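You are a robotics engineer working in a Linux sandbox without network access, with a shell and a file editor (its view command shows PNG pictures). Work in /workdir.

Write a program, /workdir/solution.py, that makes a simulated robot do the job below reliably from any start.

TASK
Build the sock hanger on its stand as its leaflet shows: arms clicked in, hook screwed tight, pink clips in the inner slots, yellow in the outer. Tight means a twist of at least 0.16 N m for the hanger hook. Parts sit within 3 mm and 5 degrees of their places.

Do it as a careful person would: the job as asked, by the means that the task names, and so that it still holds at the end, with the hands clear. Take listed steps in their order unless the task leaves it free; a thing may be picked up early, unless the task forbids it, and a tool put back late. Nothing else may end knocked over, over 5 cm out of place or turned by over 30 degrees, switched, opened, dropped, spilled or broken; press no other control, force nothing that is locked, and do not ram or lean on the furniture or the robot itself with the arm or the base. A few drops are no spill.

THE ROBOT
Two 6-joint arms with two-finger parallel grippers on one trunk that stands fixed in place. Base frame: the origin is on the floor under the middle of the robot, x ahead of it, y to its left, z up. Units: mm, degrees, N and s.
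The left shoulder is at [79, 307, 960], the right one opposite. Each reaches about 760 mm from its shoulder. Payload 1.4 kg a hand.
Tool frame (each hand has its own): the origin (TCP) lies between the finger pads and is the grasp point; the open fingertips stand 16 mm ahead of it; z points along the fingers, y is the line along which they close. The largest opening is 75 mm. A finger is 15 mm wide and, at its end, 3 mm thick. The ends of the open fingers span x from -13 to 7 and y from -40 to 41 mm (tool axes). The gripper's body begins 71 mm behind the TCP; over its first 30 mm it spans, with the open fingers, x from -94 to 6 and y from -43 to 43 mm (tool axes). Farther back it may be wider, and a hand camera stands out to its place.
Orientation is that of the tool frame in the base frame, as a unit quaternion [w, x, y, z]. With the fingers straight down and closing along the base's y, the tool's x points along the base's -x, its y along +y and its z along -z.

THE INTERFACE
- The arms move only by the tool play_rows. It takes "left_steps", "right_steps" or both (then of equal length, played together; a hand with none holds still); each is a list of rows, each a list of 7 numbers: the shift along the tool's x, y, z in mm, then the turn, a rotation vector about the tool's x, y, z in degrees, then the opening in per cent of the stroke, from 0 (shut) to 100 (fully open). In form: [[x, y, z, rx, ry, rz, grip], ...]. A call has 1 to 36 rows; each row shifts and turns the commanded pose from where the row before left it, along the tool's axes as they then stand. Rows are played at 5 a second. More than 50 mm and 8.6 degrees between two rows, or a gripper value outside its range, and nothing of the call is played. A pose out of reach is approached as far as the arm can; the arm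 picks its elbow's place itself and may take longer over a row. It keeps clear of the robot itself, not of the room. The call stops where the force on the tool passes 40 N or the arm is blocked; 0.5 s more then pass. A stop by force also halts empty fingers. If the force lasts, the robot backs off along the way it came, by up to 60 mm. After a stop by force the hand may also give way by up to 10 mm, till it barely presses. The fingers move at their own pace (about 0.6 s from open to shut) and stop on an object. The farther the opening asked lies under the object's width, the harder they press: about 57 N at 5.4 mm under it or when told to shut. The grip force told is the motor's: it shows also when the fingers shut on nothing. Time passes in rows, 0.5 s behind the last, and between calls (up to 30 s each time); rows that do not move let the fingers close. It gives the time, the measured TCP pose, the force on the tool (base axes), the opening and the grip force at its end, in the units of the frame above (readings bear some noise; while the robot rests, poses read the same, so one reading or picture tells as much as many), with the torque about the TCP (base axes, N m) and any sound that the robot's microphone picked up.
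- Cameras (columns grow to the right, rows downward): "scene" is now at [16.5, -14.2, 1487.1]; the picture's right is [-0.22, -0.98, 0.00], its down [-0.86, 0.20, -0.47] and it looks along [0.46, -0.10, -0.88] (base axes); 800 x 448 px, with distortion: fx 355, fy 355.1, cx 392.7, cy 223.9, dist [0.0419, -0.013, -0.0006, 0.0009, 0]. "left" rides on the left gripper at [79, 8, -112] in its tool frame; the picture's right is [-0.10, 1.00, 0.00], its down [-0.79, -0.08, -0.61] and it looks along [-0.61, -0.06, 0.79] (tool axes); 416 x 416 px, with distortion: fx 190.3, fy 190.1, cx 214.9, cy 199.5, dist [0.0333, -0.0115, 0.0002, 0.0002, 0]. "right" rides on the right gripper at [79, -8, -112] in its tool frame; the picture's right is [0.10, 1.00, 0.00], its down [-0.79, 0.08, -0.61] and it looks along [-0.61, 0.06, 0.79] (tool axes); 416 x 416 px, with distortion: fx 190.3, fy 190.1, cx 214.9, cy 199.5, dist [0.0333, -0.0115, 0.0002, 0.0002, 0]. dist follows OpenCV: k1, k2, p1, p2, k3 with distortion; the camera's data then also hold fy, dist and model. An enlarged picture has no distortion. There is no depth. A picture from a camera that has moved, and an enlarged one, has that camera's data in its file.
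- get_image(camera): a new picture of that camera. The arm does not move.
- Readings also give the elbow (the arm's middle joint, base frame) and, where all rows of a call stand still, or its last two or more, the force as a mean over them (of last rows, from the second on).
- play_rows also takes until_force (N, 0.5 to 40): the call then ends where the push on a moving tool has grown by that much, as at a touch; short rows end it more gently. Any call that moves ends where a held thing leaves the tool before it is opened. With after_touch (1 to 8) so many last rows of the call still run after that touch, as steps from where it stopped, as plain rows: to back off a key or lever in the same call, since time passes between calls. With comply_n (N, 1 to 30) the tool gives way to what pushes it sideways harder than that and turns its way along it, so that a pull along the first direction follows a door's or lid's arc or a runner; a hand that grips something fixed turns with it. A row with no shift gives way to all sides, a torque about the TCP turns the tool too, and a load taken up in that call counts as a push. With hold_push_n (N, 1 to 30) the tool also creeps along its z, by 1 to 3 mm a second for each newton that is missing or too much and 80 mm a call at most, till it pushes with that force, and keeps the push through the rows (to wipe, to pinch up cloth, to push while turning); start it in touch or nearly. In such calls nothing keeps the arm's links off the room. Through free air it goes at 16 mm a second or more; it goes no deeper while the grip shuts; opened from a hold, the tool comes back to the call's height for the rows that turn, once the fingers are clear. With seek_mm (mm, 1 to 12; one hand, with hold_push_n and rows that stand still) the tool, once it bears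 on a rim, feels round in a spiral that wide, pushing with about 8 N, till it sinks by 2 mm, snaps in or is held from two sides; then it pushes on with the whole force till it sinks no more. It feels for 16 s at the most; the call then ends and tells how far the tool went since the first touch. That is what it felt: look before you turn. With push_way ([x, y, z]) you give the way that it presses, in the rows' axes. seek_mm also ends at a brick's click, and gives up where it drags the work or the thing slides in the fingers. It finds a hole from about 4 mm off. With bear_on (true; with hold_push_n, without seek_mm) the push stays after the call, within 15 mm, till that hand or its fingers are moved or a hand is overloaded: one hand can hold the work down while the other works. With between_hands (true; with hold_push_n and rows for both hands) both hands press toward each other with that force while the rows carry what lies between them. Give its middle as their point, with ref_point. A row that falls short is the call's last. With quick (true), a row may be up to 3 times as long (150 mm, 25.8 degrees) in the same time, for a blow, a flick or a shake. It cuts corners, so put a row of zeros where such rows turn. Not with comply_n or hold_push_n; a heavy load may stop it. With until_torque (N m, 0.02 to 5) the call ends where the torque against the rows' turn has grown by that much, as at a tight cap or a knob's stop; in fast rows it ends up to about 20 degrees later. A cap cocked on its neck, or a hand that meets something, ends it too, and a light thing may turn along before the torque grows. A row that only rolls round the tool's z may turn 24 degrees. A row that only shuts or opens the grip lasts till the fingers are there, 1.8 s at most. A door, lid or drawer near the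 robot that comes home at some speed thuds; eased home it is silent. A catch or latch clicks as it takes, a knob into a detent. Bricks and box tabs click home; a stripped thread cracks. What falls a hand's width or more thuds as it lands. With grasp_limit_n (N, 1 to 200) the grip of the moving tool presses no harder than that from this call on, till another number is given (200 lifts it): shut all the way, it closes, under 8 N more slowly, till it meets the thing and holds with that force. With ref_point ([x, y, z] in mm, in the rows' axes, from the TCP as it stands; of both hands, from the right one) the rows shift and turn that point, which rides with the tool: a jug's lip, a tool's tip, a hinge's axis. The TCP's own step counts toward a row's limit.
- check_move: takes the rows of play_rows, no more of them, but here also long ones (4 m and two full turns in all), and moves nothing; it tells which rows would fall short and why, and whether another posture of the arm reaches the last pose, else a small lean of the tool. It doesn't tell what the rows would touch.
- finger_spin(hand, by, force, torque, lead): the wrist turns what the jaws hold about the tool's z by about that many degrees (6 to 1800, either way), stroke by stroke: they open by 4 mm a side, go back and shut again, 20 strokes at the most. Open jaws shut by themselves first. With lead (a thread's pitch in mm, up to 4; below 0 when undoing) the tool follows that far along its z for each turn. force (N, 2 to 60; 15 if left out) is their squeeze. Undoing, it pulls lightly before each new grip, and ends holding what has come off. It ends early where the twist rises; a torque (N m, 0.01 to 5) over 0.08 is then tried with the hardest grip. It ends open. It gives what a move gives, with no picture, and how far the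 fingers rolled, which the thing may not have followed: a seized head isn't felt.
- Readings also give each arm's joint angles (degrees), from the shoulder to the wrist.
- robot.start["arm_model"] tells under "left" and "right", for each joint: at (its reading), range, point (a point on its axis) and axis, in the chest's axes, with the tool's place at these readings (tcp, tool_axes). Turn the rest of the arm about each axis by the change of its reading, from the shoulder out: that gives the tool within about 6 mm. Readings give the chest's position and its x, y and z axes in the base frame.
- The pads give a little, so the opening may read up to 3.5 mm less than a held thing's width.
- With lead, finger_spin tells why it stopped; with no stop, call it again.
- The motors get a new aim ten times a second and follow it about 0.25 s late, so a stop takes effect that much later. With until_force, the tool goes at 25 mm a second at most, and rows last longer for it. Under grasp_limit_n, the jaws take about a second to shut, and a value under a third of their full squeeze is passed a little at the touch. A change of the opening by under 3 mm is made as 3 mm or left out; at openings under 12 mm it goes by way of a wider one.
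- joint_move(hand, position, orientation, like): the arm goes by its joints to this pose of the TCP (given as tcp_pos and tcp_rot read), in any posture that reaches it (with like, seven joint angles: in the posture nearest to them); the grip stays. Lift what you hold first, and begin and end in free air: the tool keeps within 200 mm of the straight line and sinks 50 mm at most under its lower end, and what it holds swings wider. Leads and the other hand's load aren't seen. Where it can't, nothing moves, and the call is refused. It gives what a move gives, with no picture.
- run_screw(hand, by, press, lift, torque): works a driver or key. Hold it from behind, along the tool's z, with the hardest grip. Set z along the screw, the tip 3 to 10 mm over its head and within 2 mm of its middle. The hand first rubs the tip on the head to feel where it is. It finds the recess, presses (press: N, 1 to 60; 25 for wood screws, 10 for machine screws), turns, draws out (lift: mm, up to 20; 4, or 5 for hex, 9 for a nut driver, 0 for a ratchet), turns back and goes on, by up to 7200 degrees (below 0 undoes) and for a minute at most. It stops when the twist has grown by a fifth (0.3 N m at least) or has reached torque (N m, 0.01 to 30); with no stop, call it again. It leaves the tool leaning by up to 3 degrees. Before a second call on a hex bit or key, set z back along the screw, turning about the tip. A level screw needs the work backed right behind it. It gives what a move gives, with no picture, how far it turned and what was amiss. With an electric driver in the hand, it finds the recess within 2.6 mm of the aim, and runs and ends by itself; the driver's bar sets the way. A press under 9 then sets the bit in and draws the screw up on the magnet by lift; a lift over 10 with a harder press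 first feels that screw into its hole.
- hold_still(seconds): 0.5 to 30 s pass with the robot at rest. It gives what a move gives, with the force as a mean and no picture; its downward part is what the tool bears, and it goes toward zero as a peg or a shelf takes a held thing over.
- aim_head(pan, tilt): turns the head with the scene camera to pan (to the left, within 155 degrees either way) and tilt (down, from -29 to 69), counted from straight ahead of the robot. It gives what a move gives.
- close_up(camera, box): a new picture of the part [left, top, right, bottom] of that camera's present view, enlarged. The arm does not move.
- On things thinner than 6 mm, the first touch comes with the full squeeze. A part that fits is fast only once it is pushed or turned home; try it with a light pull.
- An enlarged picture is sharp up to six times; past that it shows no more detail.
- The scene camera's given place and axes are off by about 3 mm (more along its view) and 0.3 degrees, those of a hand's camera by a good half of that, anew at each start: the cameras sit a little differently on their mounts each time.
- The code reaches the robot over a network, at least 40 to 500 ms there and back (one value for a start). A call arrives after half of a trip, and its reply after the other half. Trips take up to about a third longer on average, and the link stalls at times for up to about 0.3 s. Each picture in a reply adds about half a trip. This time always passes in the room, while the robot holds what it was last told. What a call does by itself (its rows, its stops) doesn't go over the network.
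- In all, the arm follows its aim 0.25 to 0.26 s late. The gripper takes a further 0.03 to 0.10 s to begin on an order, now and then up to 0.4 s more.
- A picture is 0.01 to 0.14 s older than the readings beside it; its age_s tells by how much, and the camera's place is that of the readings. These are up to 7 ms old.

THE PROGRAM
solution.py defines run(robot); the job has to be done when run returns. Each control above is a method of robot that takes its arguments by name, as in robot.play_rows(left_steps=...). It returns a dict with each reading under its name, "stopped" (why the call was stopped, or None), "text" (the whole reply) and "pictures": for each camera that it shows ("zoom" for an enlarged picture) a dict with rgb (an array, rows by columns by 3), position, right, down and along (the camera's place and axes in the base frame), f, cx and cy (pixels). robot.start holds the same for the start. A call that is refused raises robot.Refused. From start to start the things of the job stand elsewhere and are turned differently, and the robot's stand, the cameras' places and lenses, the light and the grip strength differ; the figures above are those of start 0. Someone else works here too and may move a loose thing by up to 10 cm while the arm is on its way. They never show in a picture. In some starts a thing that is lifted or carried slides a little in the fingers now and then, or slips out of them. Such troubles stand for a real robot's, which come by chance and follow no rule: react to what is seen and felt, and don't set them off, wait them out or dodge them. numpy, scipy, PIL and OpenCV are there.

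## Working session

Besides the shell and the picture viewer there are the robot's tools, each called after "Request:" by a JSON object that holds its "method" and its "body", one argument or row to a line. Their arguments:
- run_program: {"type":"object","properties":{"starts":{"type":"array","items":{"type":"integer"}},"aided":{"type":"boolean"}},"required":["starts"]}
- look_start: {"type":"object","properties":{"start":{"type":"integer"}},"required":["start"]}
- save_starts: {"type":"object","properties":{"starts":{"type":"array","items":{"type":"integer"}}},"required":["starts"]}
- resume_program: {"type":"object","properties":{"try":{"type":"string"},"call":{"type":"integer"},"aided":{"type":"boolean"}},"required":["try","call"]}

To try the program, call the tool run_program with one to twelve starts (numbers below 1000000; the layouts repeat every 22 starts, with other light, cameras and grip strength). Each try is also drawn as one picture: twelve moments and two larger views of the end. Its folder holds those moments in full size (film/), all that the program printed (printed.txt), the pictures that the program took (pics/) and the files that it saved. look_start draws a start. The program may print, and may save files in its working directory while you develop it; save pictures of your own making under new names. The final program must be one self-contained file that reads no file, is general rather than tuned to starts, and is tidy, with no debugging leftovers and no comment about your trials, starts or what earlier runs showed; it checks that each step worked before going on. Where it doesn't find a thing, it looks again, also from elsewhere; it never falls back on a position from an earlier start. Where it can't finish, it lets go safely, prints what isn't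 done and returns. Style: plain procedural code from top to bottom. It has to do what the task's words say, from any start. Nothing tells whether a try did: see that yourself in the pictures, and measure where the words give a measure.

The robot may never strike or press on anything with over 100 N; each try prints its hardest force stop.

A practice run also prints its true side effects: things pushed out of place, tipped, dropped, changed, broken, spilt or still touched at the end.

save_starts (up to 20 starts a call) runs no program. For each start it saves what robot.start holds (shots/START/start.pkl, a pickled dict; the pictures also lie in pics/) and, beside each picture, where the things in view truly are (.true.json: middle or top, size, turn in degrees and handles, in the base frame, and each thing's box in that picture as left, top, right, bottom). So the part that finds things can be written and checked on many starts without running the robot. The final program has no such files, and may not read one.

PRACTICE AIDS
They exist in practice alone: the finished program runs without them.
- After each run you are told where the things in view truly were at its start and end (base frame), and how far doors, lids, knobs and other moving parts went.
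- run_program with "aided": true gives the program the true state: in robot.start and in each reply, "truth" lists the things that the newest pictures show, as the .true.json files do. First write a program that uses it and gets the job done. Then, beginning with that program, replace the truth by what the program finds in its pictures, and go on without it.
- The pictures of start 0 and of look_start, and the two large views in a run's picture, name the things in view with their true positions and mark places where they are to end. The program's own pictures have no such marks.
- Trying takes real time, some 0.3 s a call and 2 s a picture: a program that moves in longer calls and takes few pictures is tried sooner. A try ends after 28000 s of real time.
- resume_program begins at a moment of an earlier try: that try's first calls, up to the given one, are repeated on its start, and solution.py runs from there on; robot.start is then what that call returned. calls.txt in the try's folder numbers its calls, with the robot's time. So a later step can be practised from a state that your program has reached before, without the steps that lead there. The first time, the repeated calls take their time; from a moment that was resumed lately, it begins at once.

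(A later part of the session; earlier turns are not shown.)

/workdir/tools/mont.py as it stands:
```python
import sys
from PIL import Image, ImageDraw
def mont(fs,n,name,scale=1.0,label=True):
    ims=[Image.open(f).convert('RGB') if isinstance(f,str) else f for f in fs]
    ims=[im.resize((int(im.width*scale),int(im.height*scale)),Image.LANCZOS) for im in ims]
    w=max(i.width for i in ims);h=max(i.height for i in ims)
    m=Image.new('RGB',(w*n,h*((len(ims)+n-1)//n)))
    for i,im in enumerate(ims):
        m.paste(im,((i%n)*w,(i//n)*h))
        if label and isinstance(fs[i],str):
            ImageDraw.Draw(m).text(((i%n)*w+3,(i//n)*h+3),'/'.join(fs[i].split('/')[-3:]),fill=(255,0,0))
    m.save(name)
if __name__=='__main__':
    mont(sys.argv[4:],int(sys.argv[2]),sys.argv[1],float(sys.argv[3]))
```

Request:
{"method": "run_program", "body": {
  "starts": [185,198,199,200,201,202,203,204,205,206,207,208]
}}

```text
start 185: the program ran to its end; ended at 1870 s after 1163 calls; force stops 0; side effects: none; picture: runs/067_start185/film.png
truly, at the start (base frame, mm): hanger arm middle [294.0, 11.0, 738.0], turned -75.0 degrees; pink hanger clip middle [345.0, -304.0, 769.0], turned -68.0 degrees; yellow hanger clip middle [362.0, -344.0, 769.0], turned -68.0 degrees; hanger arm middle [341.0, 24.0, 738.0], turned -75.0 degrees; pink hanger clip middle [402.0, -328.0, 769.0], turned -68.0 degrees; yellow hanger clip middle [386.0, -287.0, 769.0], turned -68.0 degrees; hanger arm middle [387.0, 36.0, 738.0], turned -75.0 degrees; pink hanger clip middle [427.0, -271.0, 769.0], turned -68.0 degrees; yellow hanger clip middle [443.0, -312.0, 769.0], turned -68.0 degrees; hanger arm middle [433.0, 49.0, 738.0], turned -75.0 degrees; pink hanger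 clip middle [484.0, -295.0, 769.0], turned -68.0 degrees; yellow hanger clip middle [468.0, -254.0, 769.0], turned -68.0 degrees; hanger arm middle [480.0, 61.0, 738.0], turned -75.0 degrees; pink hanger clip middle [509.0, -238.0, 769.0], turned -68.0 degrees; yellow hanger clip middle [525.0, -279.0, 769.0], turned -68.0 degrees; hanger arm middle [526.0, 73.0, 738.0], turned -75.0 degrees
truly, at the end (base frame, mm): hanger arm middle [554.0, -145.0, 810.0], turned -90.0 degrees; pink hanger clip middle [621.0, -108.0, 788.0], turned -32.0 degrees; yellow hanger clip middle [555.0, 55.0, 788.0], turned -90.0 degrees; hanger arm middle [557.0, 6.0, 810.0], turned 90.0 degrees; pink hanger clip middle [556.0, -146.0, 788.0], turned -90.0 degrees; yellow hanger clip middle [448.0, -7.0, 788.0], turned -31.0 degrees; hanger arm middle [488.0, -105.0, 810.0], turned -151.0 degrees; pink hanger clip middle [489.0, -107.0, 788.0], turned 29.0 degrees; yellow hanger clip middle [664.0, -133.0, 788.0], turned -31.0 degrees; hanger arm middle [491.0, -31.0, 810.0], turned 150.0 degrees; pink hanger clip middle [556.0, 7.0, 788.0], turned -88.0 degrees; yellow hanger clip middle [556.0, -196.0, 788.0], turned -90.0 degrees; hanger arm middle [620.0, -109.0, 810.0], turned -30.0 degrees; pink hanger clip middle [490.0, -32.0, 788.0], turned -31.0 degrees; yellow hanger clip middle [664.0, -8.0, 788.0], turned 30.0 degrees; hanger arm middle [622.0, -34.0, 810.0], turned 29.0 degrees
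Setback: the part sits so in the fingers that the hand cannot bring it to its place
The sock hanger is built.

start 198: the program ran to its end; ended at 1750 s after 1125 calls; force stops 0; side effects: none; picture: runs/067_start198/film.png
truly, at the start (base frame, mm): hanger arm middle [307.0, 125.0, 738.0], turned -85.0 degrees; pink hanger clip middle [352.0, -205.0, 769.0], turned -112.0 degrees; yellow hanger clip middle [336.0, -246.0, 769.0], turned -112.0 degrees; hanger arm middle [355.0, 129.0, 738.0], turned -85.0 degrees; pink hanger clip middle [377.0, -262.0, 769.0], turned -112.0 degrees; yellow hanger clip middle [393.0, -221.0, 769.0], turned -112.0 degrees; hanger arm middle [402.0, 134.0, 738.0], turned -85.0 degrees; pink hanger clip middle [434.0, -237.0, 769.0], turned -112.0 degrees; yellow hanger clip middle [418.0, -278.0, 769.0], turned -112.0 degrees; hanger arm middle [450.0, 138.0, 738.0], turned -85.0 degrees; pink hanger clip middle [459.0, -294.0, 769.0], turned -112.0 degrees; yellow hanger clip middle [475.0, -253.0, 769.0], turned -112.0 degrees; hanger arm middle [498.0, 143.0, 738.0], turned -85.0 degrees; pink hanger clip middle [516.0, -270.0, 769.0], turned -112.0 degrees; yellow hanger clip middle [500.0, -311.0, 769.0], turned -112.0 degrees; hanger arm middle [546.0, 147.0, 738.0], turned -85.0 degrees
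truly, at the end (base frame, mm): hanger arm middle [621.0, -33.0, 810.0], turned 30.0 degrees; pink hanger clip middle [620.0, -108.0, 788.0], turned -30.0 degrees; yellow hanger clip middle [553.0, 54.0, 788.0], turned -89.0 degrees; hanger arm middle [491.0, -31.0, 810.0], turned 150.0 degrees; pink hanger clip middle [490.0, -107.0, 788.0], turned -150.0 degrees; yellow hanger clip middle [663.0, -7.0, 788.0], turned -151.0 degrees; hanger arm middle [554.0, -145.0, 810.0], turned -90.0 degrees; pink hanger clip middle [621.0, -31.0, 788.0], turned -150.0 degrees; yellow hanger clip middle [664.0, -132.0, 788.0], turned -32.0 degrees; hanger arm middle [489.0, -107.0, 810.0], turned -150.0 degrees; pink hanger clip middle [556.0, -145.0, 788.0], turned -89.0 degrees; yellow hanger clip middle [556.0, -194.0, 788.0], turned -90.0 degrees; hanger arm middle [620.0, -109.0, 810.0], turned -30.0 degrees; pink hanger clip middle [554.0, 5.0, 788.0], turned -90.0 degrees; yellow hanger clip middle [448.0, -133.0, 788.0], turned -150.0 degrees; hanger arm middle [556.0, 6.0, 810.0], turned 91.0 degrees
The sock hanger is built.

start 199: the program ran to its end; ended at 1509 s after 1032 calls; force stops 0; side effects: none; picture: runs/067_start199/film.png
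truly, at the start (base frame, mm): hanger arm middle [321.0, 73.0, 738.0], turned -43.0 degrees; pink hanger clip middle [418.0, -100.0, 769.0], turned -75.0 degrees; yellow hanger clip middle [429.0, -142.0, 769.0], turned -75.0 degrees; hanger arm middle [228.0, 293.0, 726.0], turned 33.0 degrees; pink hanger clip middle [472.0, -131.0, 769.0], turned -75.0 degrees; yellow hanger clip middle [460.0, -88.0, 769.0], turned -75.0 degrees; hanger arm middle [386.0, 144.0, 738.0], turned -43.0 degrees; pink hanger clip middle [503.0, -77.0, 769.0], turned -75.0 degrees; yellow hanger clip middle [514.0, -119.0, 769.0], turned -75.0 degrees; hanger arm middle [418.0, 179.0, 738.0], turned -43.0 degrees; pink hanger clip middle [557.0, -108.0, 769.0], turned -75.0 degrees; yellow hanger clip middle [545.0, -65.0, 769.0], turned -75.0 degrees; hanger arm middle [451.0, 214.0, 738.0], turned -43.0 degrees; pink hanger clip middle [588.0, -54.0, 769.0], turned -75.0 degrees; yellow hanger clip middle [599.0, -96.0, 769.0], turned -75.0 degrees; hanger arm middle [484.0, 250.0, 738.0], turned -43.0 degrees
truly, at the end (base frame, mm): hanger arm middle [475.0, 77.0, 810.0], turned -164.0 degrees; pink hanger clip middle [621.0, 117.0, 788.0], turned -164.0 degrees; yellow hanger clip middle [669.0, 131.0, 788.0], turned 15.0 degrees; hanger arm middle [621.0, 115.0, 810.0], turned 16.0 degrees; pink hanger clip middle [494.0, 148.0, 788.0], turned -45.0 degrees; yellow hanger clip middle [638.0, 9.0, 788.0], turned -44.0 degrees; hanger arm middle [528.0, 23.0, 810.0], turned -104.0 degrees; pink hanger clip middle [566.0, 170.0, 788.0], turned -104.0 degrees; yellow hanger clip middle [578.0, 217.0, 788.0], turned -104.0 degrees; hanger arm middle [568.0, 169.0, 810.0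], turned 76.0 degrees; pink hanger clip middle [476.0, 75.0, 788.0], turned -164.0 degrees; yellow hanger clip middle [429.0, 61.0, 788.0], turned -165.0 degrees; hanger arm middle [601.0, 42.0, 810.0], turned -44.0 degrees; pink hanger clip middle [530.0, 22.0, 788.0], turned -104.0 degrees; yellow hanger clip middle [459.0, 184.0, 788.0], turned -45.0 degrees; hanger arm middle [495.0, 150.0, 810.0], turned 135.0 degrees
The sock hanger is built.

start 200: the program ran to its end; ended at 1928 s after 1237 calls; force stops 2, the hardest at 44 N; side effects: none; picture: runs/067_start200/film.png
truly, at the start (base frame, mm): hanger arm middle [368.0, -17.0, 738.0], turned -59.0 degrees; pink hanger clip middle [344.0, -191.0, 769.0], turned -97.0 degrees; yellow hanger clip middle [339.0, -235.0, 769.0], turned -97.0 degrees; hanger arm middle [409.0, 8.0, 738.0], turned -59.0 degrees; pink hanger clip middle [383.0, -240.0, 769.0], turned -97.0 degrees; yellow hanger clip middle [388.0, -196.0, 769.0], turned -97.0 degrees; hanger arm middle [450.0, 32.0, 738.0], turned -59.0 degrees; pink hanger clip middle [432.0, -202.0, 769.0], turned -97.0 degrees; yellow hanger clip middle [426.0, -246.0, 769.0], turned -97.0 degrees; hanger arm middle [491.0, 57.0, 738.0], turned -59.0 degrees; pink hanger clip middle [470.0, -251.0, 769.0], turned -97.0 degrees; yellow hanger clip middle [475.0, -207.0, 769.0], turned -97.0 degrees; hanger arm middle [532.0, 82.0, 738.0], turned -59.0 degrees; pink hanger clip middle [519.0, -213.0, 769.0], turned -97.0 degrees; yellow hanger clip middle [514.0, -256.0, 769.0], turned -97.0 degrees; hanger arm middle [574.0, 107.0, 738.0], turned -59.0 degrees
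truly, at the end (base frame, mm): hanger arm middle [671.0, -34.0, 810.0], turned 30.0 degrees; pink hanger clip middle [606.0, 6.0, 788.0], turned -91.0 degrees; yellow hanger clip middle [498.0, -132.0, 788.0], turned -150.0 degrees; hanger arm middle [604.0, -146.0, 810.0], turned -89.0 degrees; pink hanger clip middle [540.0, -108.0, 788.0], turned -150.0 degrees; yellow hanger clip middle [607.0, 55.0, 788.0], turned -91.0 degrees; hanger arm middle [539.0, -106.0, 810.0], turned -150.0 degrees; pink hanger clip middle [607.0, -145.0, 788.0], turned -90.0 degrees; yellow hanger clip middle [497.0, -7.0, 788.0], turned -29.0 degrees; hanger arm middle [669.0, -110.0, 810.0], turned -31.0 degrees; pink hanger clip middle [541.0, -31.0, 788.0], turned -31.0 degrees; yellow hanger clip middle [712.0, -133.0, 788.0], turned -31.0 degrees; hanger arm middle [541.0, -31.0, 810.0], turned 150.0 degrees; pink hanger clip middle [670.0, -108.0, 788.0], turned -31.0 degrees; yellow hanger clip middle [607.0, -194.0, 788.0], turned -90.0 degrees; hanger arm middle [608.0, 5.0, 810.0], turned 89.0 degrees
Setback: the left hand met something on its way
Setback: the fingers did not get the pink part
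Setback: the yellow part is not where it was seen
The sock hanger is built.

start 201: the program ran to its end; ended at 1979 s after 1118 calls; force stops 0; side effects: none; picture: runs/067_start201/film.png
truly, at the start (base frame, mm): hanger arm middle [320.0, 313.0, 738.0], turned -117.0 degrees; pink hanger clip middle [308.0, -247.0, 769.0], turned -79.0 degrees; yellow hanger clip middle [316.0, -291.0, 769.0], turned -79.0 degrees; hanger arm middle [363.0, 291.0, 738.0], turned -117.0 degrees; pink hanger clip middle [360.0, -282.0, 769.0], turned -79.0 degrees; yellow hanger clip middle [352.0, -239.0, 769.0], turned -79.0 degrees; hanger arm middle [405.0, 269.0, 738.0], turned -117.0 degrees; pink hanger clip middle [395.0, -231.0, 769.0], turned -79.0 degrees; yellow hanger clip middle [403.0, -274.0, 769.0], turned -79.0 degrees; hanger arm middle [470.0, -55.0, 726.0], turned 122.0 degrees; pink hanger clip middle [446.0, -266.0, 769.0], turned -79.0 degrees; yellow hanger clip middle [438.0, -223.0, 769.0], turned -79.0 degrees; hanger arm middle [491.0, 225.0, 738.0], turned -117.0 degrees; pink hanger clip middle [481.0, -215.0, 769.0], turned -79.0 degrees; yellow hanger clip middle [489.0, -258.0, 769.0], turned -79.0 degrees; hanger arm middle [533.0, 203.0, 738.0], turned -117.0 degrees
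truly, at the end (base frame, mm): hanger arm middle [621.0, 16.0, 810.0], turned 30.0 degrees; pink hanger clip middle [554.0, 55.0, 788.0], turned -91.0 degrees; yellow hanger clip middle [447.0, -82.0, 788.0], turned 30.0 degrees; hanger arm middle [489.0, -56.0, 810.0], turned -150.0 degrees; pink hanger clip middle [620.0, 18.0, 788.0], turned -150.0 degrees; yellow hanger clip middle [556.0, 104.0, 788.0], turned -90.0 degrees; hanger arm middle [557.0, 56.0, 810.0], turned 90.0 degrees; pink hanger clip middle [490.0, -58.0, 788.0], turned -150.0 degrees; yellow hanger clip middle [555.0, -145.0, 788.0], turned -91.0 degrees; hanger arm middle [620.0, -59.0, 810.0], turned -30.0 degrees; pink hanger clip middle [490.0, 18.0, 788.0], turned -29.0 degrees; yellow hanger clip middle [663.0, -83.0, 788.0], turned -31.0 degrees; hanger arm middle [491.0, 20.0, 810.0], turned 150.0 degrees; pink hanger clip middle [555.0, -96.0, 788.0], turned -91.0 degrees; yellow hanger clip middle [664.0, 42.0, 788.0], turned 30.0 degrees; hanger arm middle [553.0, -95.0, 810.0], turned -90.0 degrees
The sock hanger is built.

start 202: the program ran to its end; ended at 1455 s after 985 calls; force stops 0; side effects: none; picture: runs/067_start202/film.png
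truly, at the start (base frame, mm): hanger arm middle [309.0, 266.0, 738.0], turned -102.0 degrees; pink hanger clip middle [278.0, -187.0, 769.0], turned -89.0 degrees; yellow hanger clip middle [279.0, -231.0, 769.0], turned -89.0 degrees; hanger arm middle [356.0, 256.0, 738.0], turned -102.0 degrees; pink hanger clip middle [323.0, -230.0, 769.0], turned -89.0 degrees; yellow hanger clip middle [322.0, -186.0, 769.0], turned -89.0 degrees; hanger arm middle [403.0, 246.0, 738.0], turned -102.0 degrees; pink hanger clip middle [366.0, -185.0, 769.0], turned -89.0 degrees; yellow hanger clip middle [367.0, -229.0, 769.0], turned -89.0 degrees; hanger arm middle [450.0, 236.0, 738.0], turned -102.0 degrees; pink hanger clip middle [411.0, -228.0, 769.0], turned -89.0 degrees; yellow hanger clip middle [410.0, -184.0, 769.0], turned -89.0 degrees; hanger arm middle [497.0, 226.0, 738.0], turned -102.0 degrees; pink hanger clip middle [454.0, -183.0, 769.0], turned -89.0 degrees; yellow hanger clip middle [455.0, -227.0, 769.0], turned -89.0 degrees; hanger arm middle [544.0, 216.0, 738.0], turned -102.0 degrees
truly, at the end (base frame, mm): hanger arm middle [506.0, 55.0, 810.0], turned 90.0 degrees; pink hanger clip middle [504.0, 57.0, 788.0], turned -90.0 degrees; yellow hanger clip middle [399.0, -85.0, 788.0], turned -152.0 degrees; hanger arm middle [505.0, -96.0, 810.0], turned -89.0 degrees; pink hanger clip middle [441.0, -59.0, 788.0], turned -149.0 degrees; yellow hanger clip middle [504.0, 104.0, 788.0], turned -90.0 degrees; hanger arm middle [571.0, 17.0, 810.0], turned 30.0 degrees; pink hanger clip middle [439.0, 16.0, 788.0], turned -28.0 degrees; yellow hanger clip middle [507.0, -146.0, 788.0], turned -91.0 degrees; hanger arm middle [440.0, 18.0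, 810.0], turned 151.0 degrees; pink hanger clip middle [507.0, -95.0, 788.0], turned -91.0 degrees; yellow hanger clip middle [613.0, 44.0, 788.0], turned -150.0 degrees; hanger arm middle [440.0, -58.0, 810.0], turned -149.0 degrees; pink hanger clip middle [571.0, 19.0, 788.0], turned -150.0 degrees; yellow hanger clip middle [615.0, -81.0, 788.0], turned -30.0 degrees; hanger arm middle [571.0, -58.0, 810.0], turned -29.0 degrees
The sock hanger is built.

start 203: the program ran to its end; ended at 2033 s after 1253 calls; force stops 0; side effects: none; picture: runs/067_start203/film.png
truly, at the start (base frame, mm): hanger arm middle [381.0, 169.0, 738.0], turned -81.0 degrees; pink hanger clip middle [411.0, -183.0, 769.0], turned -101.0 degrees; yellow hanger clip middle [403.0, -226.0, 769.0], turned -101.0 degrees; hanger arm middle [461.0, 17.0, 726.0], turned -165.0 degrees; pink hanger clip middle [446.0, -235.0, 769.0], turned -101.0 degrees; yellow hanger clip middle [454.0, -191.0, 769.0], turned -101.0 degrees; hanger arm middle [444.0, 319.0, 726.0], turned 166.0 degrees; pink hanger clip middle [497.0, -200.0, 769.0], turned -101.0 degrees; yellow hanger clip middle [489.0, -243.0, 769.0], turned -101.0 degrees; hanger arm middle [524.0, 191.0, 738.0], turned -81.0 degrees; pink hanger clip middle [532.0, -251.0, 769.0], turned -101.0 degrees; yellow hanger clip middle [541.0, -208.0, 769.0], turned -101.0 degrees; hanger arm middle [571.0, 199.0, 738.0], turned -81.0 degrees; pink hanger clip middle [584.0, -217.0, 769.0], turned -101.0 degrees; yellow hanger clip middle [575.0, -260.0, 769.0], turned -101.0 degrees; hanger arm middle [619.0, 206.0, 738.0], turned -81.0 degrees
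truly, at the end (base frame, mm): hanger arm middle [604.0, -95.0, 810.0], turned -90.0 degrees; pink hanger clip middle [672.0, -56.0, 788.0], turned -29.0 degrees; yellow hanger clip middle [712.0, 44.0, 788.0], turned -150.0 degrees; hanger arm middle [671.0, 17.0, 810.0], turned 31.0 degrees; pink hanger clip middle [670.0, 19.0, 788.0], turned -149.0 degrees; yellow hanger clip middle [715.0, -81.0, 788.0], turned -30.0 degrees; hanger arm middle [541.0, 19.0, 810.0], turned 150.0 degrees; pink hanger clip middle [605.0, 56.0, 788.0], turned -90.0 degrees; yellow hanger clip middle [605.0, 105.0, 788.0], turned -91.0 degrees; hanger arm middle [607.0, 56.0, 810.0], turned 90.0 degrees; pink hanger clip middle [540.0, -58.0, 788.0], turned -150.0 degrees; yellow hanger clip middle [498.0, -83.0, 788.0], turned -150.0 degrees; hanger arm middle [539.0, -56.0, 810.0], turned -150.0 degrees; pink hanger clip middle [606.0, -95.0, 788.0], turned -89.0 degrees; yellow hanger clip middle [606.0, -145.0, 788.0], turned -89.0 degrees; hanger arm middle [670.0, -58.0, 810.0], turned -29.0 degrees
The sock hanger is built.

start 204: the program ran to its end; ended at 1461 s after 985 calls; force stops 0; side effects: none; picture: runs/067_start204/film.png
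truly, at the start (base frame, mm): hanger arm middle [256.0, 144.0, 738.0], turned -107.0 degrees; pink hanger clip middle [345.0, -268.0, 769.0], turned -99.0 degrees; yellow hanger clip middle [339.0, -312.0, 769.0], turned -99.0 degrees; hanger arm middle [302.0, 130.0, 738.0], turned -107.0 degrees; pink hanger clip middle [382.0, -318.0, 769.0], turned -99.0 degrees; yellow hanger clip middle [389.0, -275.0, 769.0], turned -99.0 degrees; hanger arm middle [426.0, 278.0, 726.0], turned 170.0 degrees; pink hanger clip middle [432.0, -282.0, 769.0], turned -99.0 degrees; yellow hanger clip middle [426.0, -325.0, 769.0], turned -99.0 degrees; hanger arm middle [393.0, 102.0, 738.0], turned -107.0 degrees; pink hanger clip middle [469.0, -332.0, 769.0], turned -99.0 degrees; yellow hanger clip middle [476.0, -288.0, 769.0], turned -99.0 degrees; hanger arm middle [439.0, 88.0, 738.0], turned -107.0 degrees; pink hanger clip middle [519.0, -295.0, 769.0], turned -99.0 degrees; yellow hanger clip middle [512.0, -339.0, 769.0], turned -99.0 degrees; hanger arm middle [485.0, 73.0, 738.0], turned -107.0 degrees
truly, at the end (base frame, mm): hanger arm middle [440.0, -108.0, 810.0], turned -149.0 degrees; pink hanger clip middle [504.0, 7.0, 788.0], turned -87.0 degrees; yellow hanger clip middle [508.0, -196.0, 788.0], turned -89.0 degrees; hanger arm middle [505.0, -145.0, 810.0], turned -89.0 degrees; pink hanger clip middle [441.0, -109.0, 788.0], turned 30.0 degrees; yellow hanger clip middle [399.0, -135.0, 788.0], turned -149.0 degrees; hanger arm middle [506.0, 6.0, 810.0], turned 91.0 degrees; pink hanger clip middle [571.0, -30.0, 788.0], turned -151.0 degrees; yellow hanger clip middle [396.0, -8.0, 788.0], turned -29.0 degrees; hanger arm middle [440.0, -31.0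, 810.0], turned 150.0 degrees; pink hanger clip middle [439.0, -33.0, 788.0], turned -29.0 degrees; yellow hanger clip middle [503.0, 55.0, 788.0], turned -88.0 degrees; hanger arm middle [570.0, -108.0, 810.0], turned -29.0 degrees; pink hanger clip middle [571.0, -106.0, 788.0], turned -30.0 degrees; yellow hanger clip middle [615.0, -131.0, 788.0], turned -29.0 degrees; hanger arm middle [571.0, -33.0, 810.0], turned 31.0 degrees
The sock hanger is built.

start 205: the program ran to its end; ended at 1756 s after 1092 calls; force stops 0; side effects: none; picture: runs/067_start205/film.png
truly, at the start (base frame, mm): hanger arm middle [244.0, 93.0, 738.0], turned -41.0 degrees; pink hanger clip middle [424.0, -115.0, 769.0], turned -68.0 degrees; yellow hanger clip middle [441.0, -156.0, 769.0], turned -68.0 degrees; hanger arm middle [275.0, 129.0, 738.0], turned -41.0 degrees; pink hanger clip middle [482.0, -139.0, 769.0], turned -68.0 degrees; yellow hanger clip middle [465.0, -99.0, 769.0], turned -68.0 degrees; hanger arm middle [307.0, 165.0, 738.0], turned -41.0 degrees; pink hanger clip middle [506.0, -82.0, 769.0], turned -68.0 degrees; yellow hanger clip middle [522.0, -123.0, 769.0], turned -68.0 degrees; hanger arm middle [338.0, 201.0, 738.0], turned -41.0 degrees; pink hanger clip middle [563.0, -106.0, 769.0], turned -68.0 degrees; yellow hanger clip middle [546.0, -65.0, 769.0], turned -68.0 degrees; hanger arm middle [370.0, 237.0, 738.0], turned -41.0 degrees; pink hanger clip middle [587.0, -48.0, 769.0], turned -68.0 degrees; yellow hanger clip middle [604.0, -89.0, 769.0], turned -68.0 degrees; hanger arm middle [402.0, 273.0, 738.0], turned -41.0 degrees
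truly, at the end (base frame, mm): hanger arm middle [475.0, 78.0, 810.0], turned -165.0 degrees; pink hanger clip middle [623.0, 114.0, 788.0], turned 13.0 degrees; yellow hanger clip middle [670.0, 126.0, 788.0], turned 14.0 degrees; hanger arm middle [600.0, 41.0, 810.0], turned -46.0 degrees; pink hanger clip middle [495.0, 149.0, 788.0], turned -46.0 degrees; yellow hanger clip middle [635.0, 5.0, 788.0], turned -46.0 degrees; hanger arm middle [527.0, 23.0, 810.0], turned -105.0 degrees; pink hanger clip middle [568.0, 168.0, 788.0], turned -105.0 degrees; yellow hanger clip middle [581.0, 216.0, 788.0], turned -106.0 degrees; hanger arm middle [570.0, 168.0, 810.0], turned 74.0 degrees; pink hanger clip middle [475.0, 77.0, 788.0], turned -165.0 degrees; yellow hanger clip middle [428.0, 64.0, 788.0], turned -166.0 degrees; hanger arm middle [496.0, 151.0, 810.0], turned 135.0 degrees; pink hanger clip middle [528.0, 23.0, 788.0], turned -107.0 degrees; yellow hanger clip middle [460.0, 185.0, 788.0], turned -46.0 degrees; hanger arm middle [622.0, 112.0, 810.0], turned 13.0 degrees
The sock hanger is built.

start 206: the program ran to its end; ended at 1590 s after 1061 calls; force stops 0; side effects: none; picture: runs/067_start206/film.png
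truly, at the start (base frame, mm): hanger arm middle [251.0, 63.0, 738.0], turned -104.0 degrees; pink hanger clip middle [376.0, -196.0, 769.0], turned -103.0 degrees; yellow hanger clip middle [366.0, -238.0, 769.0], turned -103.0 degrees; hanger arm middle [297.0, 51.0, 738.0], turned -104.0 degrees; pink hanger clip middle [408.0, -248.0, 769.0], turned -103.0 degrees; yellow hanger clip middle [419.0, -206.0, 769.0], turned -103.0 degrees; hanger arm middle [344.0, 39.0, 738.0], turned -104.0 degrees; pink hanger clip middle [461.0, -216.0, 769.0], turned -103.0 degrees; yellow hanger clip middle [451.0, -259.0, 769.0], turned -103.0 degrees; hanger arm middle [390.0, 27.0, 738.0], turned -104.0 degrees; pink hanger clip middle [494.0, -269.0, 769.0], turned -103.0 degrees; yellow hanger clip middle [504.0, -226.0, 769.0], turned -103.0 degrees; hanger arm middle [437.0, 15.0, 738.0], turned -104.0 degrees; pink hanger clip middle [547.0, -236.0, 769.0], turned -103.0 degrees; yellow hanger clip middle [537.0, -279.0, 769.0], turned -103.0 degrees; hanger arm middle [483.0, 3.0, 738.0], turned -104.0 degrees
truly, at the end (base frame, mm): hanger arm middle [439.0, -156.0, 810.0], turned -150.0 degrees; pink hanger clip middle [440.0, -158.0, 788.0], turned 28.0 degrees; yellow hanger clip middle [398.0, -57.0, 788.0], turned -31.0 degrees; hanger arm middle [503.0, -195.0, 810.0], turned -91.0 degrees; pink hanger clip middle [571.0, -81.0, 788.0], turned -151.0 degrees; yellow hanger clip middle [397.0, -182.0, 788.0], turned 30.0 degrees; hanger arm middle [441.0, -80.0, 810.0], turned 149.0 degrees; pink hanger clip middle [571.0, -158.0, 788.0], turned -32.0 degrees; yellow hanger clip middle [613.0, -184.0, 788.0], turned -31.0 degrees; hanger arm middle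 [571.0, -84.0, 810.0], turned 30.0 degrees; pink hanger clip middle [505.0, -44.0, 788.0], turned -89.0 degrees; yellow hanger clip middle [505.0, -244.0, 788.0], turned -91.0 degrees; hanger arm middle [507.0, -44.0, 810.0], turned 90.0 degrees; pink hanger clip middle [439.0, -82.0, 788.0], turned -30.0 degrees; yellow hanger clip middle [506.0, 5.0, 788.0], turned -90.0 degrees; hanger arm middle [569.0, -159.0, 810.0], turned -30.0 degrees
The sock hanger is built.
Not back in its place: the block, pushed 57 mm aside to make room.

start 207: the program ran to its end; ended at 1908 s after 1109 calls; force stops 0; side effects: none; picture: runs/067_start207/film.png
truly, at the start (base frame, mm): hanger arm middle [294.0, 11.0, 738.0], turned -75.0 degrees; pink hanger clip middle [345.0, -303.0, 769.0], turned -68.0 degrees; yellow hanger clip middle [362.0, -344.0, 769.0], turned -68.0 degrees; hanger arm middle [341.0, 24.0, 738.0], turned -75.0 degrees; pink hanger clip middle [403.0, -328.0, 769.0], turned -68.0 degrees; yellow hanger clip middle [386.0, -287.0, 769.0], turned -68.0 degrees; hanger arm middle [387.0, 36.0, 738.0], turned -75.0 degrees; pink hanger clip middle [427.0, -271.0, 769.0], turned -68.0 degrees; yellow hanger clip middle [443.0, -311.0, 769.0], turned -68.0 degrees; hanger arm middle [433.0, 49.0, 738.0], turned -75.0 degrees; pink hanger clip middle [484.0, -295.0, 769.0], turned -68.0 degrees; yellow hanger clip middle [468.0, -254.0, 769.0], turned -68.0 degrees; hanger arm middle [480.0, 61.0, 738.0], turned -75.0 degrees; pink hanger clip middle [509.0, -238.0, 769.0], turned -68.0 degrees; yellow hanger clip middle [525.0, -278.0, 769.0], turned -68.0 degrees; hanger arm middle [526.0, 74.0, 738.0], turned -75.0 degrees
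truly, at the end (base frame, mm): hanger arm middle [554.0, -145.0, 810.0], turned -89.0 degrees; pink hanger clip middle [620.0, -31.0, 788.0], turned 32.0 degrees; yellow hanger clip middle [556.0, 56.0, 788.0], turned -89.0 degrees; hanger arm middle [491.0, -31.0, 810.0], turned 150.0 degrees; pink hanger clip middle [489.0, -32.0, 788.0], turned -28.0 degrees; yellow hanger clip middle [448.0, -8.0, 788.0], turned -31.0 degrees; hanger arm middle [620.0, -108.0, 810.0], turned -29.0 degrees; pink hanger clip middle [490.0, -108.0, 788.0], turned 30.0 degrees; yellow hanger clip middle [664.0, -6.0, 788.0], turned 31.0 degrees; hanger arm middle [557.0, 6.0, 810.0], turned 90.0 degrees; pink hanger clip middle [556.0, 7.0, 788.0], turned -89.0 degrees; yellow hanger clip middle [557.0, -195.0, 788.0], turned -92.0 degrees; hanger arm middle [489.0, -106.0, 810.0], turned -150.0 degrees; pink hanger clip middle [556.0, -146.0, 788.0], turned -91.0 degrees; yellow hanger clip middle [665.0, -131.0, 788.0], turned -30.0 degrees; hanger arm middle [621.0, -33.0, 810.0], turned 30.0 degrees
The sock hanger is built.

start 208: the program ran to its end; ended at 2378 s after 1360 calls; force stops 0; side effects: none; picture: runs/067_start208/film.png
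truly, at the start (base frame, mm): hanger arm middle [447.0, 164.0, 738.0], turned -125.0 degrees; pink hanger clip middle [421.0, -89.0, 769.0], turned -160.0 degrees; yellow hanger clip middle [380.0, -105.0, 769.0], turned -160.0 degrees; hanger arm middle [486.0, 136.0, 738.0], turned -125.0 degrees; pink hanger clip middle [395.0, -146.0, 769.0], turned -160.0 degrees; yellow hanger clip middle [437.0, -131.0, 769.0], turned -160.0 degrees; hanger arm middle [526.0, 109.0, 738.0], turned -125.0 degrees; pink hanger clip middle [452.0, -172.0, 769.0], turned -160.0 degrees; yellow hanger clip middle [411.0, -187.0, 769.0], turned -160.0 degrees; hanger arm middle [565.0, 82.0, 738.0], turned -125.0 degrees; pink hanger clip middle [426.0, -228.0, 769.0], turned -160.0 degrees; yellow hanger clip middle [467.0, -213.0, 769.0], turned -160.0 degrees; hanger arm middle [605.0, 55.0, 738.0], turned -125.0 degrees; pink hanger clip middle [483.0, -254.0, 769.0], turned -160.0 degrees; yellow hanger clip middle [441.0, -270.0, 769.0], turned -160.0 degrees; hanger arm middle [644.0, 27.0, 738.0], turned -125.0 degrees
truly, at the end (base frame, mm): hanger arm middle [447.0, -102.0, 810.0], turned 165.0 degrees; pink hanger clip middle [447.0, -104.0, 788.0], turned 165.0 degrees; yellow hanger clip middle [609.0, -35.0, 788.0], turned -135.0 degrees; hanger arm middle [592.0, -145.0, 810.0], turned -15.0 degrees; pink hanger clip middle [539.0, -196.0, 788.0], turned 104.0 degrees; yellow hanger clip middle [552.0, -243.0, 788.0], turned -76.0 degrees; hanger arm middle [465.0, -175.0, 810.0], turned -136.0 degrees; pink hanger clip middle [574.0, -69.0, 788.0], turned -135.0 degrees; yellow hanger clip middle [431.0, -210.0, 788.0], turned -136.0 degrees; hanger arm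 middle [537.0, -197.0, 810.0], turned -75.0 degrees; pink hanger clip middle [501.0, -49.0, 788.0], turned 105.0 degrees; yellow hanger clip middle [400.0, -91.0, 788.0], turned 163.0 degrees; hanger arm middle [575.0, -72.0, 810.0], turned 44.0 degrees; pink hanger clip middle [466.0, -177.0, 788.0], turned -135.0 degrees; yellow hanger clip middle [487.0, -2.0, 788.0], turned -75.0 degrees; hanger arm middle [502.0, -50.0, 810.0], turned 105.0 degrees
The sock hanger is built.
Not back in its place: the block, pushed 74 mm aside to make room.
```

```bash
cd /workdir; cmp solution.py final_c21.py && echo same; cat runs/067_start206/printed.txt; tail -60 runs/067_start206/calls.txt | cut -c1-170; ls runs/067_start206/pics | tail -30 | tr '\n' ' '; cat tools/back.py
```

```text
same
The sock hanger is built.
Not back in its place: the block, pushed 57 mm aside to make room.
1002 1506.6 s get_image
1003 1506.7 s close_up
1004 1506.9 s close_up
1005 1507.0 s close_up
1006 1507.2 s close_up
1007 1507.3 s close_up
1008 1507.5 s close_up
1009 1507.7 s close_up
1010 1507.8 s close_up
1011 1508.0 s close_up
1012 1515.6 s play_rows
1013 1523.5 s play_rows
1014 1526.1 s play_rows
1015 1527.5 s play_rows
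1016 1529.1 s play_rows
1017 1530.9 s play_rows
1018 1532.5 s play_rows
1019 1533.9 s play_rows
1020 1541.8 s play_rows
1021 1544.0 s play_rows
1022 1544.1 s get_image
1023 1544.2 s close_up
1024 1544.4 s close_up
1025 1544.5 s close_up
1026 1544.7 s close_up
1027 1544.8 s close_up
1028 1545.0 s close_up
1029 1545.1 s close_up
1030 1545.3 s close_up
1031 1545.4 s close_up
1032 1552.6 s play_rows
1033 1560.5 s play_rows
1034 1563.1 s play_rows
1035 1564.5 s play_rows
1036 1566.1 s play_rows
1037 1567.9 s play_rows
1038 1569.5 s play_rows
1039 1570.9 s play_rows
1040 1578.8 s play_rows
1041 1580.8 s play_rows
1042 1580.9 s get_image
1043 1581.0 s close_up
1044 1581.2 s close_up
1045 1581.3 s close_up
1046 1581.5 s close_up
1047 1581.7 s close_up
1048 1581.8 s close_up
1049 1582.0 s close_up
1050 1582.1 s close_up
1051 1582.3 s close_up
1052 1588.2 s get_image
1053 1588.4 s close_up
1054 1588.5 s close_up
1055 1588.7 s close_up
1056 1588.8 s close_up
1057 1589.0 s close_up
1058 1589.2 s close_up
1059 1589.3 s close_up
1060 1589.5 s close_up
1061 1589.6 s close_up
959_zoom.json 959_zoom.png 960_zoom.json 960_zoom.png 962_zoom.json 962_zoom.png 967_zoom.json 967_zoom.png 971_zoom.json 971_zoom.png 972_zoom.json 972_zoom.png 974_zoom.json 974_zoom.png 976_zoom.json 976_zoom.png 982_zoom.json 982_zoom.png 985_zoom.json 985_zoom.png 986_zoom.json 986_zoom.png 989_zoom.json 989_zoom.png 990_zoom.json 990_zoom.png 992_zoom.json 992_zoom.png 996_zoom.json 996_zoom.png exec(open('/workdir/tools/dev.py').read())
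ims=[];_p=print
def print(*a):pass
def survey():pass
rng=np.random.default_rng(0)
for run in sys.argv[1:]:
  for R in (0.92,1.08):
    fs=sorted(glob.glob(f'runs/{run}/sv*.pkl'))
    first=next(s for s in (pickle.load(open(f,'rb')) for f in fs) if 'clutter' in s)
    now.clear();now.update(first);now['homes']={};home=now['block']
    Fs=[home];tips=[];log=[]
    def shove(hand,first,way):
        spot,d,_=now['plan'];F=now['block'];old=F;d=max(0,d+rng.normal(0,2))
        for _ in range(8):F=pushed(F,R*max(65,np.sqrt(140*abs(spot[1]))),np.array(spot[:2]),d/8*unit(way))
        now['things']=[dict(t,frame=F@inv(old)@t['frame']) if t['site']=='hole' else t for t in now['things']]
        now['block']=F;Fs.append(F);tips.append((first[:3,3],first[:3,3]+way));log.append('%s%d/%d/%d'%(hand[0],*apart(home,F),clearance('block',F,*spots)))
    spots=();push_aside('block');F=now['block'];homes=now['homes'];log.append('|')
    now.clear();now.update(pickle.load(open(fs[-1],'rb')));now.update(homes=homes,block=F,strokes=12);spots=(CLIP_TIPS,)
    while block_astray():push_back()
    _p(run,R,*log)
    P=hanger_points();low=P[P[:,2]<753];cl=now['clutter'];cl=cl[(cl[:,2]>TABLE+1)&(cl[:,2]<753)]
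    im=np.full((700,700,3),255,np.uint8);h=now['hub'][:3,3]
    px=lambda p:np.c_[350-(p[:,1]-h[1]),350-(p[:,0]-h[0])].astype(int)
    for pts,c in ((cl,(0,0,0)),(P,(0,200,200)),(low,(255,0,0))):
        q=px(pts).clip(0,699);im[q[:,1],q[:,0]]=c
    for F,c in [(F,(190,190,190)) for F in Fs[:-1]]+[(home,(0,160,0)),(Fs[-1],(0,0,255))]:
        cv2.polylines(im,[px(apply(F,[(40,130,0),(-40,130,0),(-40,-130,0),(40,-130,0)]))],True,c,1)
    for t in tips:cv2.arrowedLine(im,*[tuple(int(v) for v in u) for u in px(np.array(t))],(255,0,255),1)
    if R<1:ims.append(im[150:650,150:650])
sheet(ims,4,0.8)
```

View /workdir/runs/067_start206/film.png

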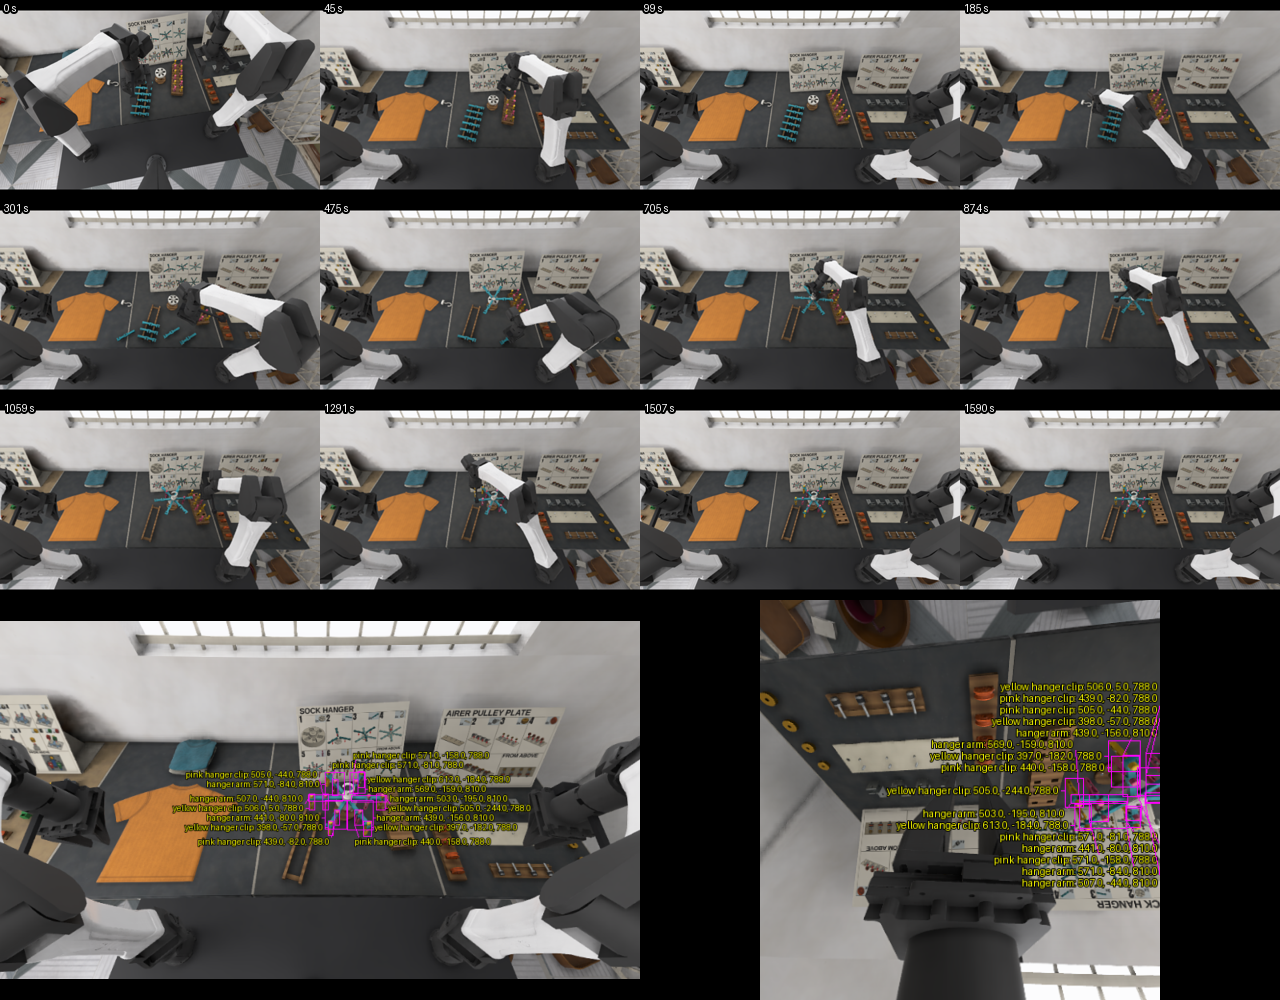

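```bash
cd /workdir; ls runs/067_start206/pics | sort -n | tail -50 | tr '\n' ' '; grep -n "def effort(" -A32 solution.py; grep -n "def room(" -A25 solution.py; grep -n "def reliefs" -A22 solution.py; grep -n "def pushed" -A12 solution.py; grep -n "def loadpic" -A10 tools/dev.py; grep -n "def panorama" -A32 solution.py
```

```text
1081_zoom.json 1081_zoom.png 1082_zoom.json 1082_zoom.png 1083_zoom.json 1083_zoom.png 1084_zoom.json 1084_zoom.png 1085_zoom.json 1085_zoom.png 1096_scene.json 1096_scene.png 1097_zoom.json 1097_zoom.png 1098_zoom.json 1098_zoom.png 1099_zoom.json 1099_zoom.png 1100_zoom.json 1100_zoom.png 1101_zoom.json 1101_zoom.png 1102_zoom.json 1102_zoom.png 1103_zoom.json 1103_zoom.png 1104_zoom.json 1104_zoom.png 1105_zoom.json 1105_zoom.png 1106_scene.json 1106_scene.png 1107_zoom.json 1107_zoom.png 1108_zoom.json 1108_zoom.png 1109_zoom.json 1109_zoom.png 1110_zoom.json 1110_zoom.png 1111_zoom.json 1111_zoom.png 1112_zoom.json 1112_zoom.png 1113_zoom.json 1113_zoom.png 1114_zoom.json 1114_zoom.png 1115_zoom.json 1115_zoom.png 978:def effort(hand, tools, width, maps, lift=20, side=None):
979-    """How awkward each pose is, with the way there from above and from the side; infinite where it cannot be had.
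980-
981-    Poses count as awkward where the hand's camera has no clear view, and near one that has failed."""
982-    ways = [tools] if side is None else [tools, pose(side) @ tools]
983-    spare = np.min([reserve(hand, way) for way in ways + [raised(ways[-1], lift)]], axis=0)
984-    rows, cost = np.flatnonzero(spare > 3), np.full(len(tools), np.inf)
985-    if len(rows):
986-        space = np.min([room(hand, way[rows], width, maps) for way in ways], axis=0)
987-        line = np.moveaxis(tools[rows, :3] @ np.linspace((79, 0, -112, 1), (16, 0, -13, 1), 14).T, 1, 2)
988-        blind = (line[..., 2] < maps[1][cells(line)] + 8).any(1)
989-        cost[rows] = (np.maximum(0, 25 - spare[rows]) / 11) ** 2 + np.array([np.inf, 4, 1, 0])[space] + 2 * blind
990-    for tool in (tool for other, tool in now["shunned"] if other == hand):
991-        alike = (tools[:, :3, :3] * tool[:3, :3]).sum((1, 2)) > 2.9
992-        cost += 6 * alike * (np.linalg.norm(tools[:, :3, 3] - tool[:3, 3], axis=1) < 15)
993-    return cost
994-
995-
996-def easiest(tools, width, maps, extra=0):
997-    """The hand and the index of the least awkward of some poses."""
998-    cost = np.array([effort(hand, tools, width, maps) + extra for hand in HANDS])
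999-    if cost.min() == np.inf:
1000-        raise Trouble("no hand has room there")
1001-    return HANDS[cost.min(1).argmin()], cost.min(0).argmin()
1002-
1003-
1004-def from_hub(points):
1005-    return np.linalg.norm(points[..., :2] - now["hub"][:2, 3], axis=-1)
1006-
1007-
1008-def on_ground(points):
1009-    """Which points are over the part of the table that belongs to the kit."""
1010-    x, y, _ = apply(inv(now["table"]), points).T
961:def room(hand, tools, width, maps, load=()):
962-    """For each pose: 0 if the hand or its load touches something, up to 3 if all is well clear."""
963-    points, tips = hand_points(round(width))
964-    points = np.vstack([points, np.reshape(load, (-1, 3))]).astype(np.float32)
965-    points = points @ tools[:, :3, :3].transpose(0, 2, 1).astype(np.float32) + tools[:, None, :3, 3].astype(np.float32)
966-    q = np.radians(joints_for(hand, tools))
967-    swing, pitch = -SIDE[hand] * q[:, 0], q[:, 1:4].sum(1) - np.pi
968-    ahead = np.c_[np.cos(swing) * np.cos(pitch), np.sin(swing) * np.cos(pitch), -np.sin(pitch)]
969-    wrist = (tools @ inv(FLANGE))[:, :3, 3]
970-    points = np.concatenate([points, np.stack([wrist + ahead * d - 35 * UP for d in (40, 70, 100)], 1)], 1)
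971-    where_, height = cells(points), points[..., 2]
972-    gaps = [height - relief[where_] for relief in maps]
973-    above_table = height[:, tips:].min(1) - TABLE
974-    return np.sum([(gaps[k][:, :tips].min(1) > -2.5) & (gaps[k + 1][:, tips:].min(1) > MARGINS[k + 1] - 3)
975-                   & (above_table > 5) for k in range(3)], axis=0)
976-
977-
978-def effort(hand, tools, width, maps, lift=20, side=None):
979-    """How awkward each pose is, with the way there from above and from the side; infinite where it cannot be had.
980-
981-    Poses count as awkward where the hand's camera has no clear view, and near one that has failed."""
982-    ways = [tools] if side is None else [tools, pose(side) @ tools]
983-    spare = np.min([reserve(hand, way) for way in ways + [raised(ways[-1], lift)]], axis=0)
984-    rows, cost = np.flatnonzero(spare > 3), np.full(len(tools), np.inf)
985-    if len(rows):
986-        space = np.min([room(hand, way[rows], width, maps) for way in ways], axis=0)
935:def reliefs(*without, more=(), under=False):
936-    """Maps of how high things stand, with every thing widened by each of the margins; with under, the hanger is left out."""
937-    things = [dict(kind="block", frame=now["block"]), *now["things"], *now["built"].values(), *more]
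938-    points = np.vstack([now["clutter"], apply(hanger(), HUB_POINTS[HUB_POINTS[:, 2] < (-30 if under else 30)])]
939-                       + [points_of(thing) for thing in things if not among(thing, without) and not (under and "local" in thing)])
940-    points = points[np.argsort(points[:, 2])]
941-    relief = np.full((560, 760), TABLE, np.float32)
942-    relief[cells(points)] = points[:, 2].clip(TABLE)
943-    relief[:105, 200:560] = 1400
944-    return np.array([cv2.dilate(relief, disc(int(margin / CELL))) for margin in MARGINS])
945-
946-
947-def cells(points):
948-    index = ((points[..., :2] - CORNER) / CELL).astype(int)
949-    return index[..., 0].clip(0, 559), index[..., 1].clip(0, 759)
950-
951-
952-@functools.lru_cache(None)
953-def hand_points(width):
954-    """Points on the hand's skin, those of the fingertips first, and how many these are."""
955-    parts = hand_parts(width)
956-    tips = np.vstack([skin(corners[:8], 4.5) for corners in parts[:2]])
957-    others = np.vstack([skin(corners, gap) for corners, gap in zip(parts, (11, 11, 14, 28, 11, 14))])
1534:def pushed(frame, radius, spot, way):
1535-    """Where a thing slides, whose weight rests about that radius out, when a fingertip pushes a spot of it a short way."""
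1536-    way = (way @ frame[:3, :3])[:2]
1537-    shift = (radius ** 2 * way + spot * (spot @ way)) / (radius ** 2 + spot @ spot)
1538-    return frame @ spin(np.degrees(spot[0] * shift[1] - spot[1] * shift[0]) / radius ** 2, (*shift, 0))
1539-
1540-
1541-def rakes(points, spot, floor, free):
1542-    """The shifts of a spot of a part that take it into the open, with their costs; the best come first."""
1543-    def openness(places):
1544-        return free[cells(places)].mean() + free[cells(places)].max() / 2 - places[:, 0].mean() / 12
1545-
1546-    middle, found = pose(points.mean(0)), []
7:def loadpic(f):
8-    p=json.load(open(f.replace('.png','.json')))
9-    p['rgb']=cv2.imread(f)[:,:,::-1].copy()
10-    return p
11-def draw(p,m,X,cover=(),scale=2,im=None,col=(255,0,0)):
12-    if im is None:im=cv2.resize(p['rgb'],None,fx=scale,fy=scale,interpolation=cv2.INTER_CUBIC)
13-    for u in in_sight(p,m,X,cover)[1]:
14-        cv2.circle(im,tuple(int(v) for v in((u+.5)*scale-.5)*16),12,col,-1,cv2.LINE_AA,4)
15-    return im
16-def sheet(ims,n,scale=1,name='/tmp/a.png'):
17-    mont([Image.fromarray(i) if isinstance(i,np.ndarray) else i for i in ims],n,name,scale)
1032:def panorama(camera):
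1033-    """One sharp picture, put together from nine enlarged ones and toned like the first overview of the table."""
1034-    plain = dict(now["robot"].get_image(camera=camera)["pictures"][camera], eye=eye_of(camera))
1035-    zoom, lower = (4, 40) if camera == "scene" else (3, -1)
1036-    frame = np.array(plain["rgb"].shape[1::-1])
1037-    middle, half = frame // 2 + (0, lower), frame // (2 * zoom)
1038-    width, height = zoom * (6 * half - 28)
1039-    whole = dict(rgb=np.zeros((height, width, 3), np.uint8), eye=plain["eye"], camera=camera, f=zoom * plain["f"],
1040-                 cx=width / 2 + zoom * (plain["cx"] - middle[0]), cy=height / 2 + zoom * (plain["cy"] - middle[1]))
1041-    spots = (np.indices((20, 10)).T.reshape(-1, 2) + 0.5) * frame / (20, 10)
1042-    ground = on_level(plain, spots / (1, 1 + (camera in HANDS)), TABLE)
1043-    ground = ground[np.argsort(from_hub(ground))[:80]]
1044-    tone = np.median(shades_at(now["overview"], spots_of(now["overview"], ground)) / shades_at(plain, spots_of(plain, ground)), 0)
1045-    for place in itertools.product((-1, 0, 1), repeat=2):
1046-        centre = middle + place * (2 * half - 8)
1047-        tile = now["robot"].close_up(camera=camera, box=[*map(int, centre - half), *map(int, centre + half)])["pictures"]["zoom"]
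1048-        same = spots_of(plain, apply(plain["eye"], 99 * rays(tile, spots)))
1049-        gain = np.median(shades_at(plain, same) / shades_at(tile, spots.astype(int)), 0)
1050-        k = whole["f"] / tile["f"]
1051-        fit_in = np.array([[k, 0, whole["cx"] - k * tile["cx"]], [0, k, whole["cy"] - k * tile["cy"]]])
1052-        cv2.warpAffine((tile["rgb"] * gain * tone).clip(0, 255).astype(np.uint8), fit_in, (int(width), int(height)), whole["rgb"],
1053-                       borderMode=cv2.BORDER_TRANSPARENT)
1054-    return whole
1055-
1056-
1057-def ramp(value, low, high):
1058-    return np.clip((value - low) / (high - low), 0, 1)
1059-
1060-
1061-def tints(rgb):
1062-    """For each colour of the kit, how plainly each pixel has it."""
1063-    hue, rich, bright = cv2.split(cv2.cvtColor((rgb / now["white"]).astype(np.float32), cv2.COLOR_RGB2HSV))
1064-    plain = ramp(rich * bright, 0.07, 0.14) * ramp(rich, 0.25, 0.4)
```

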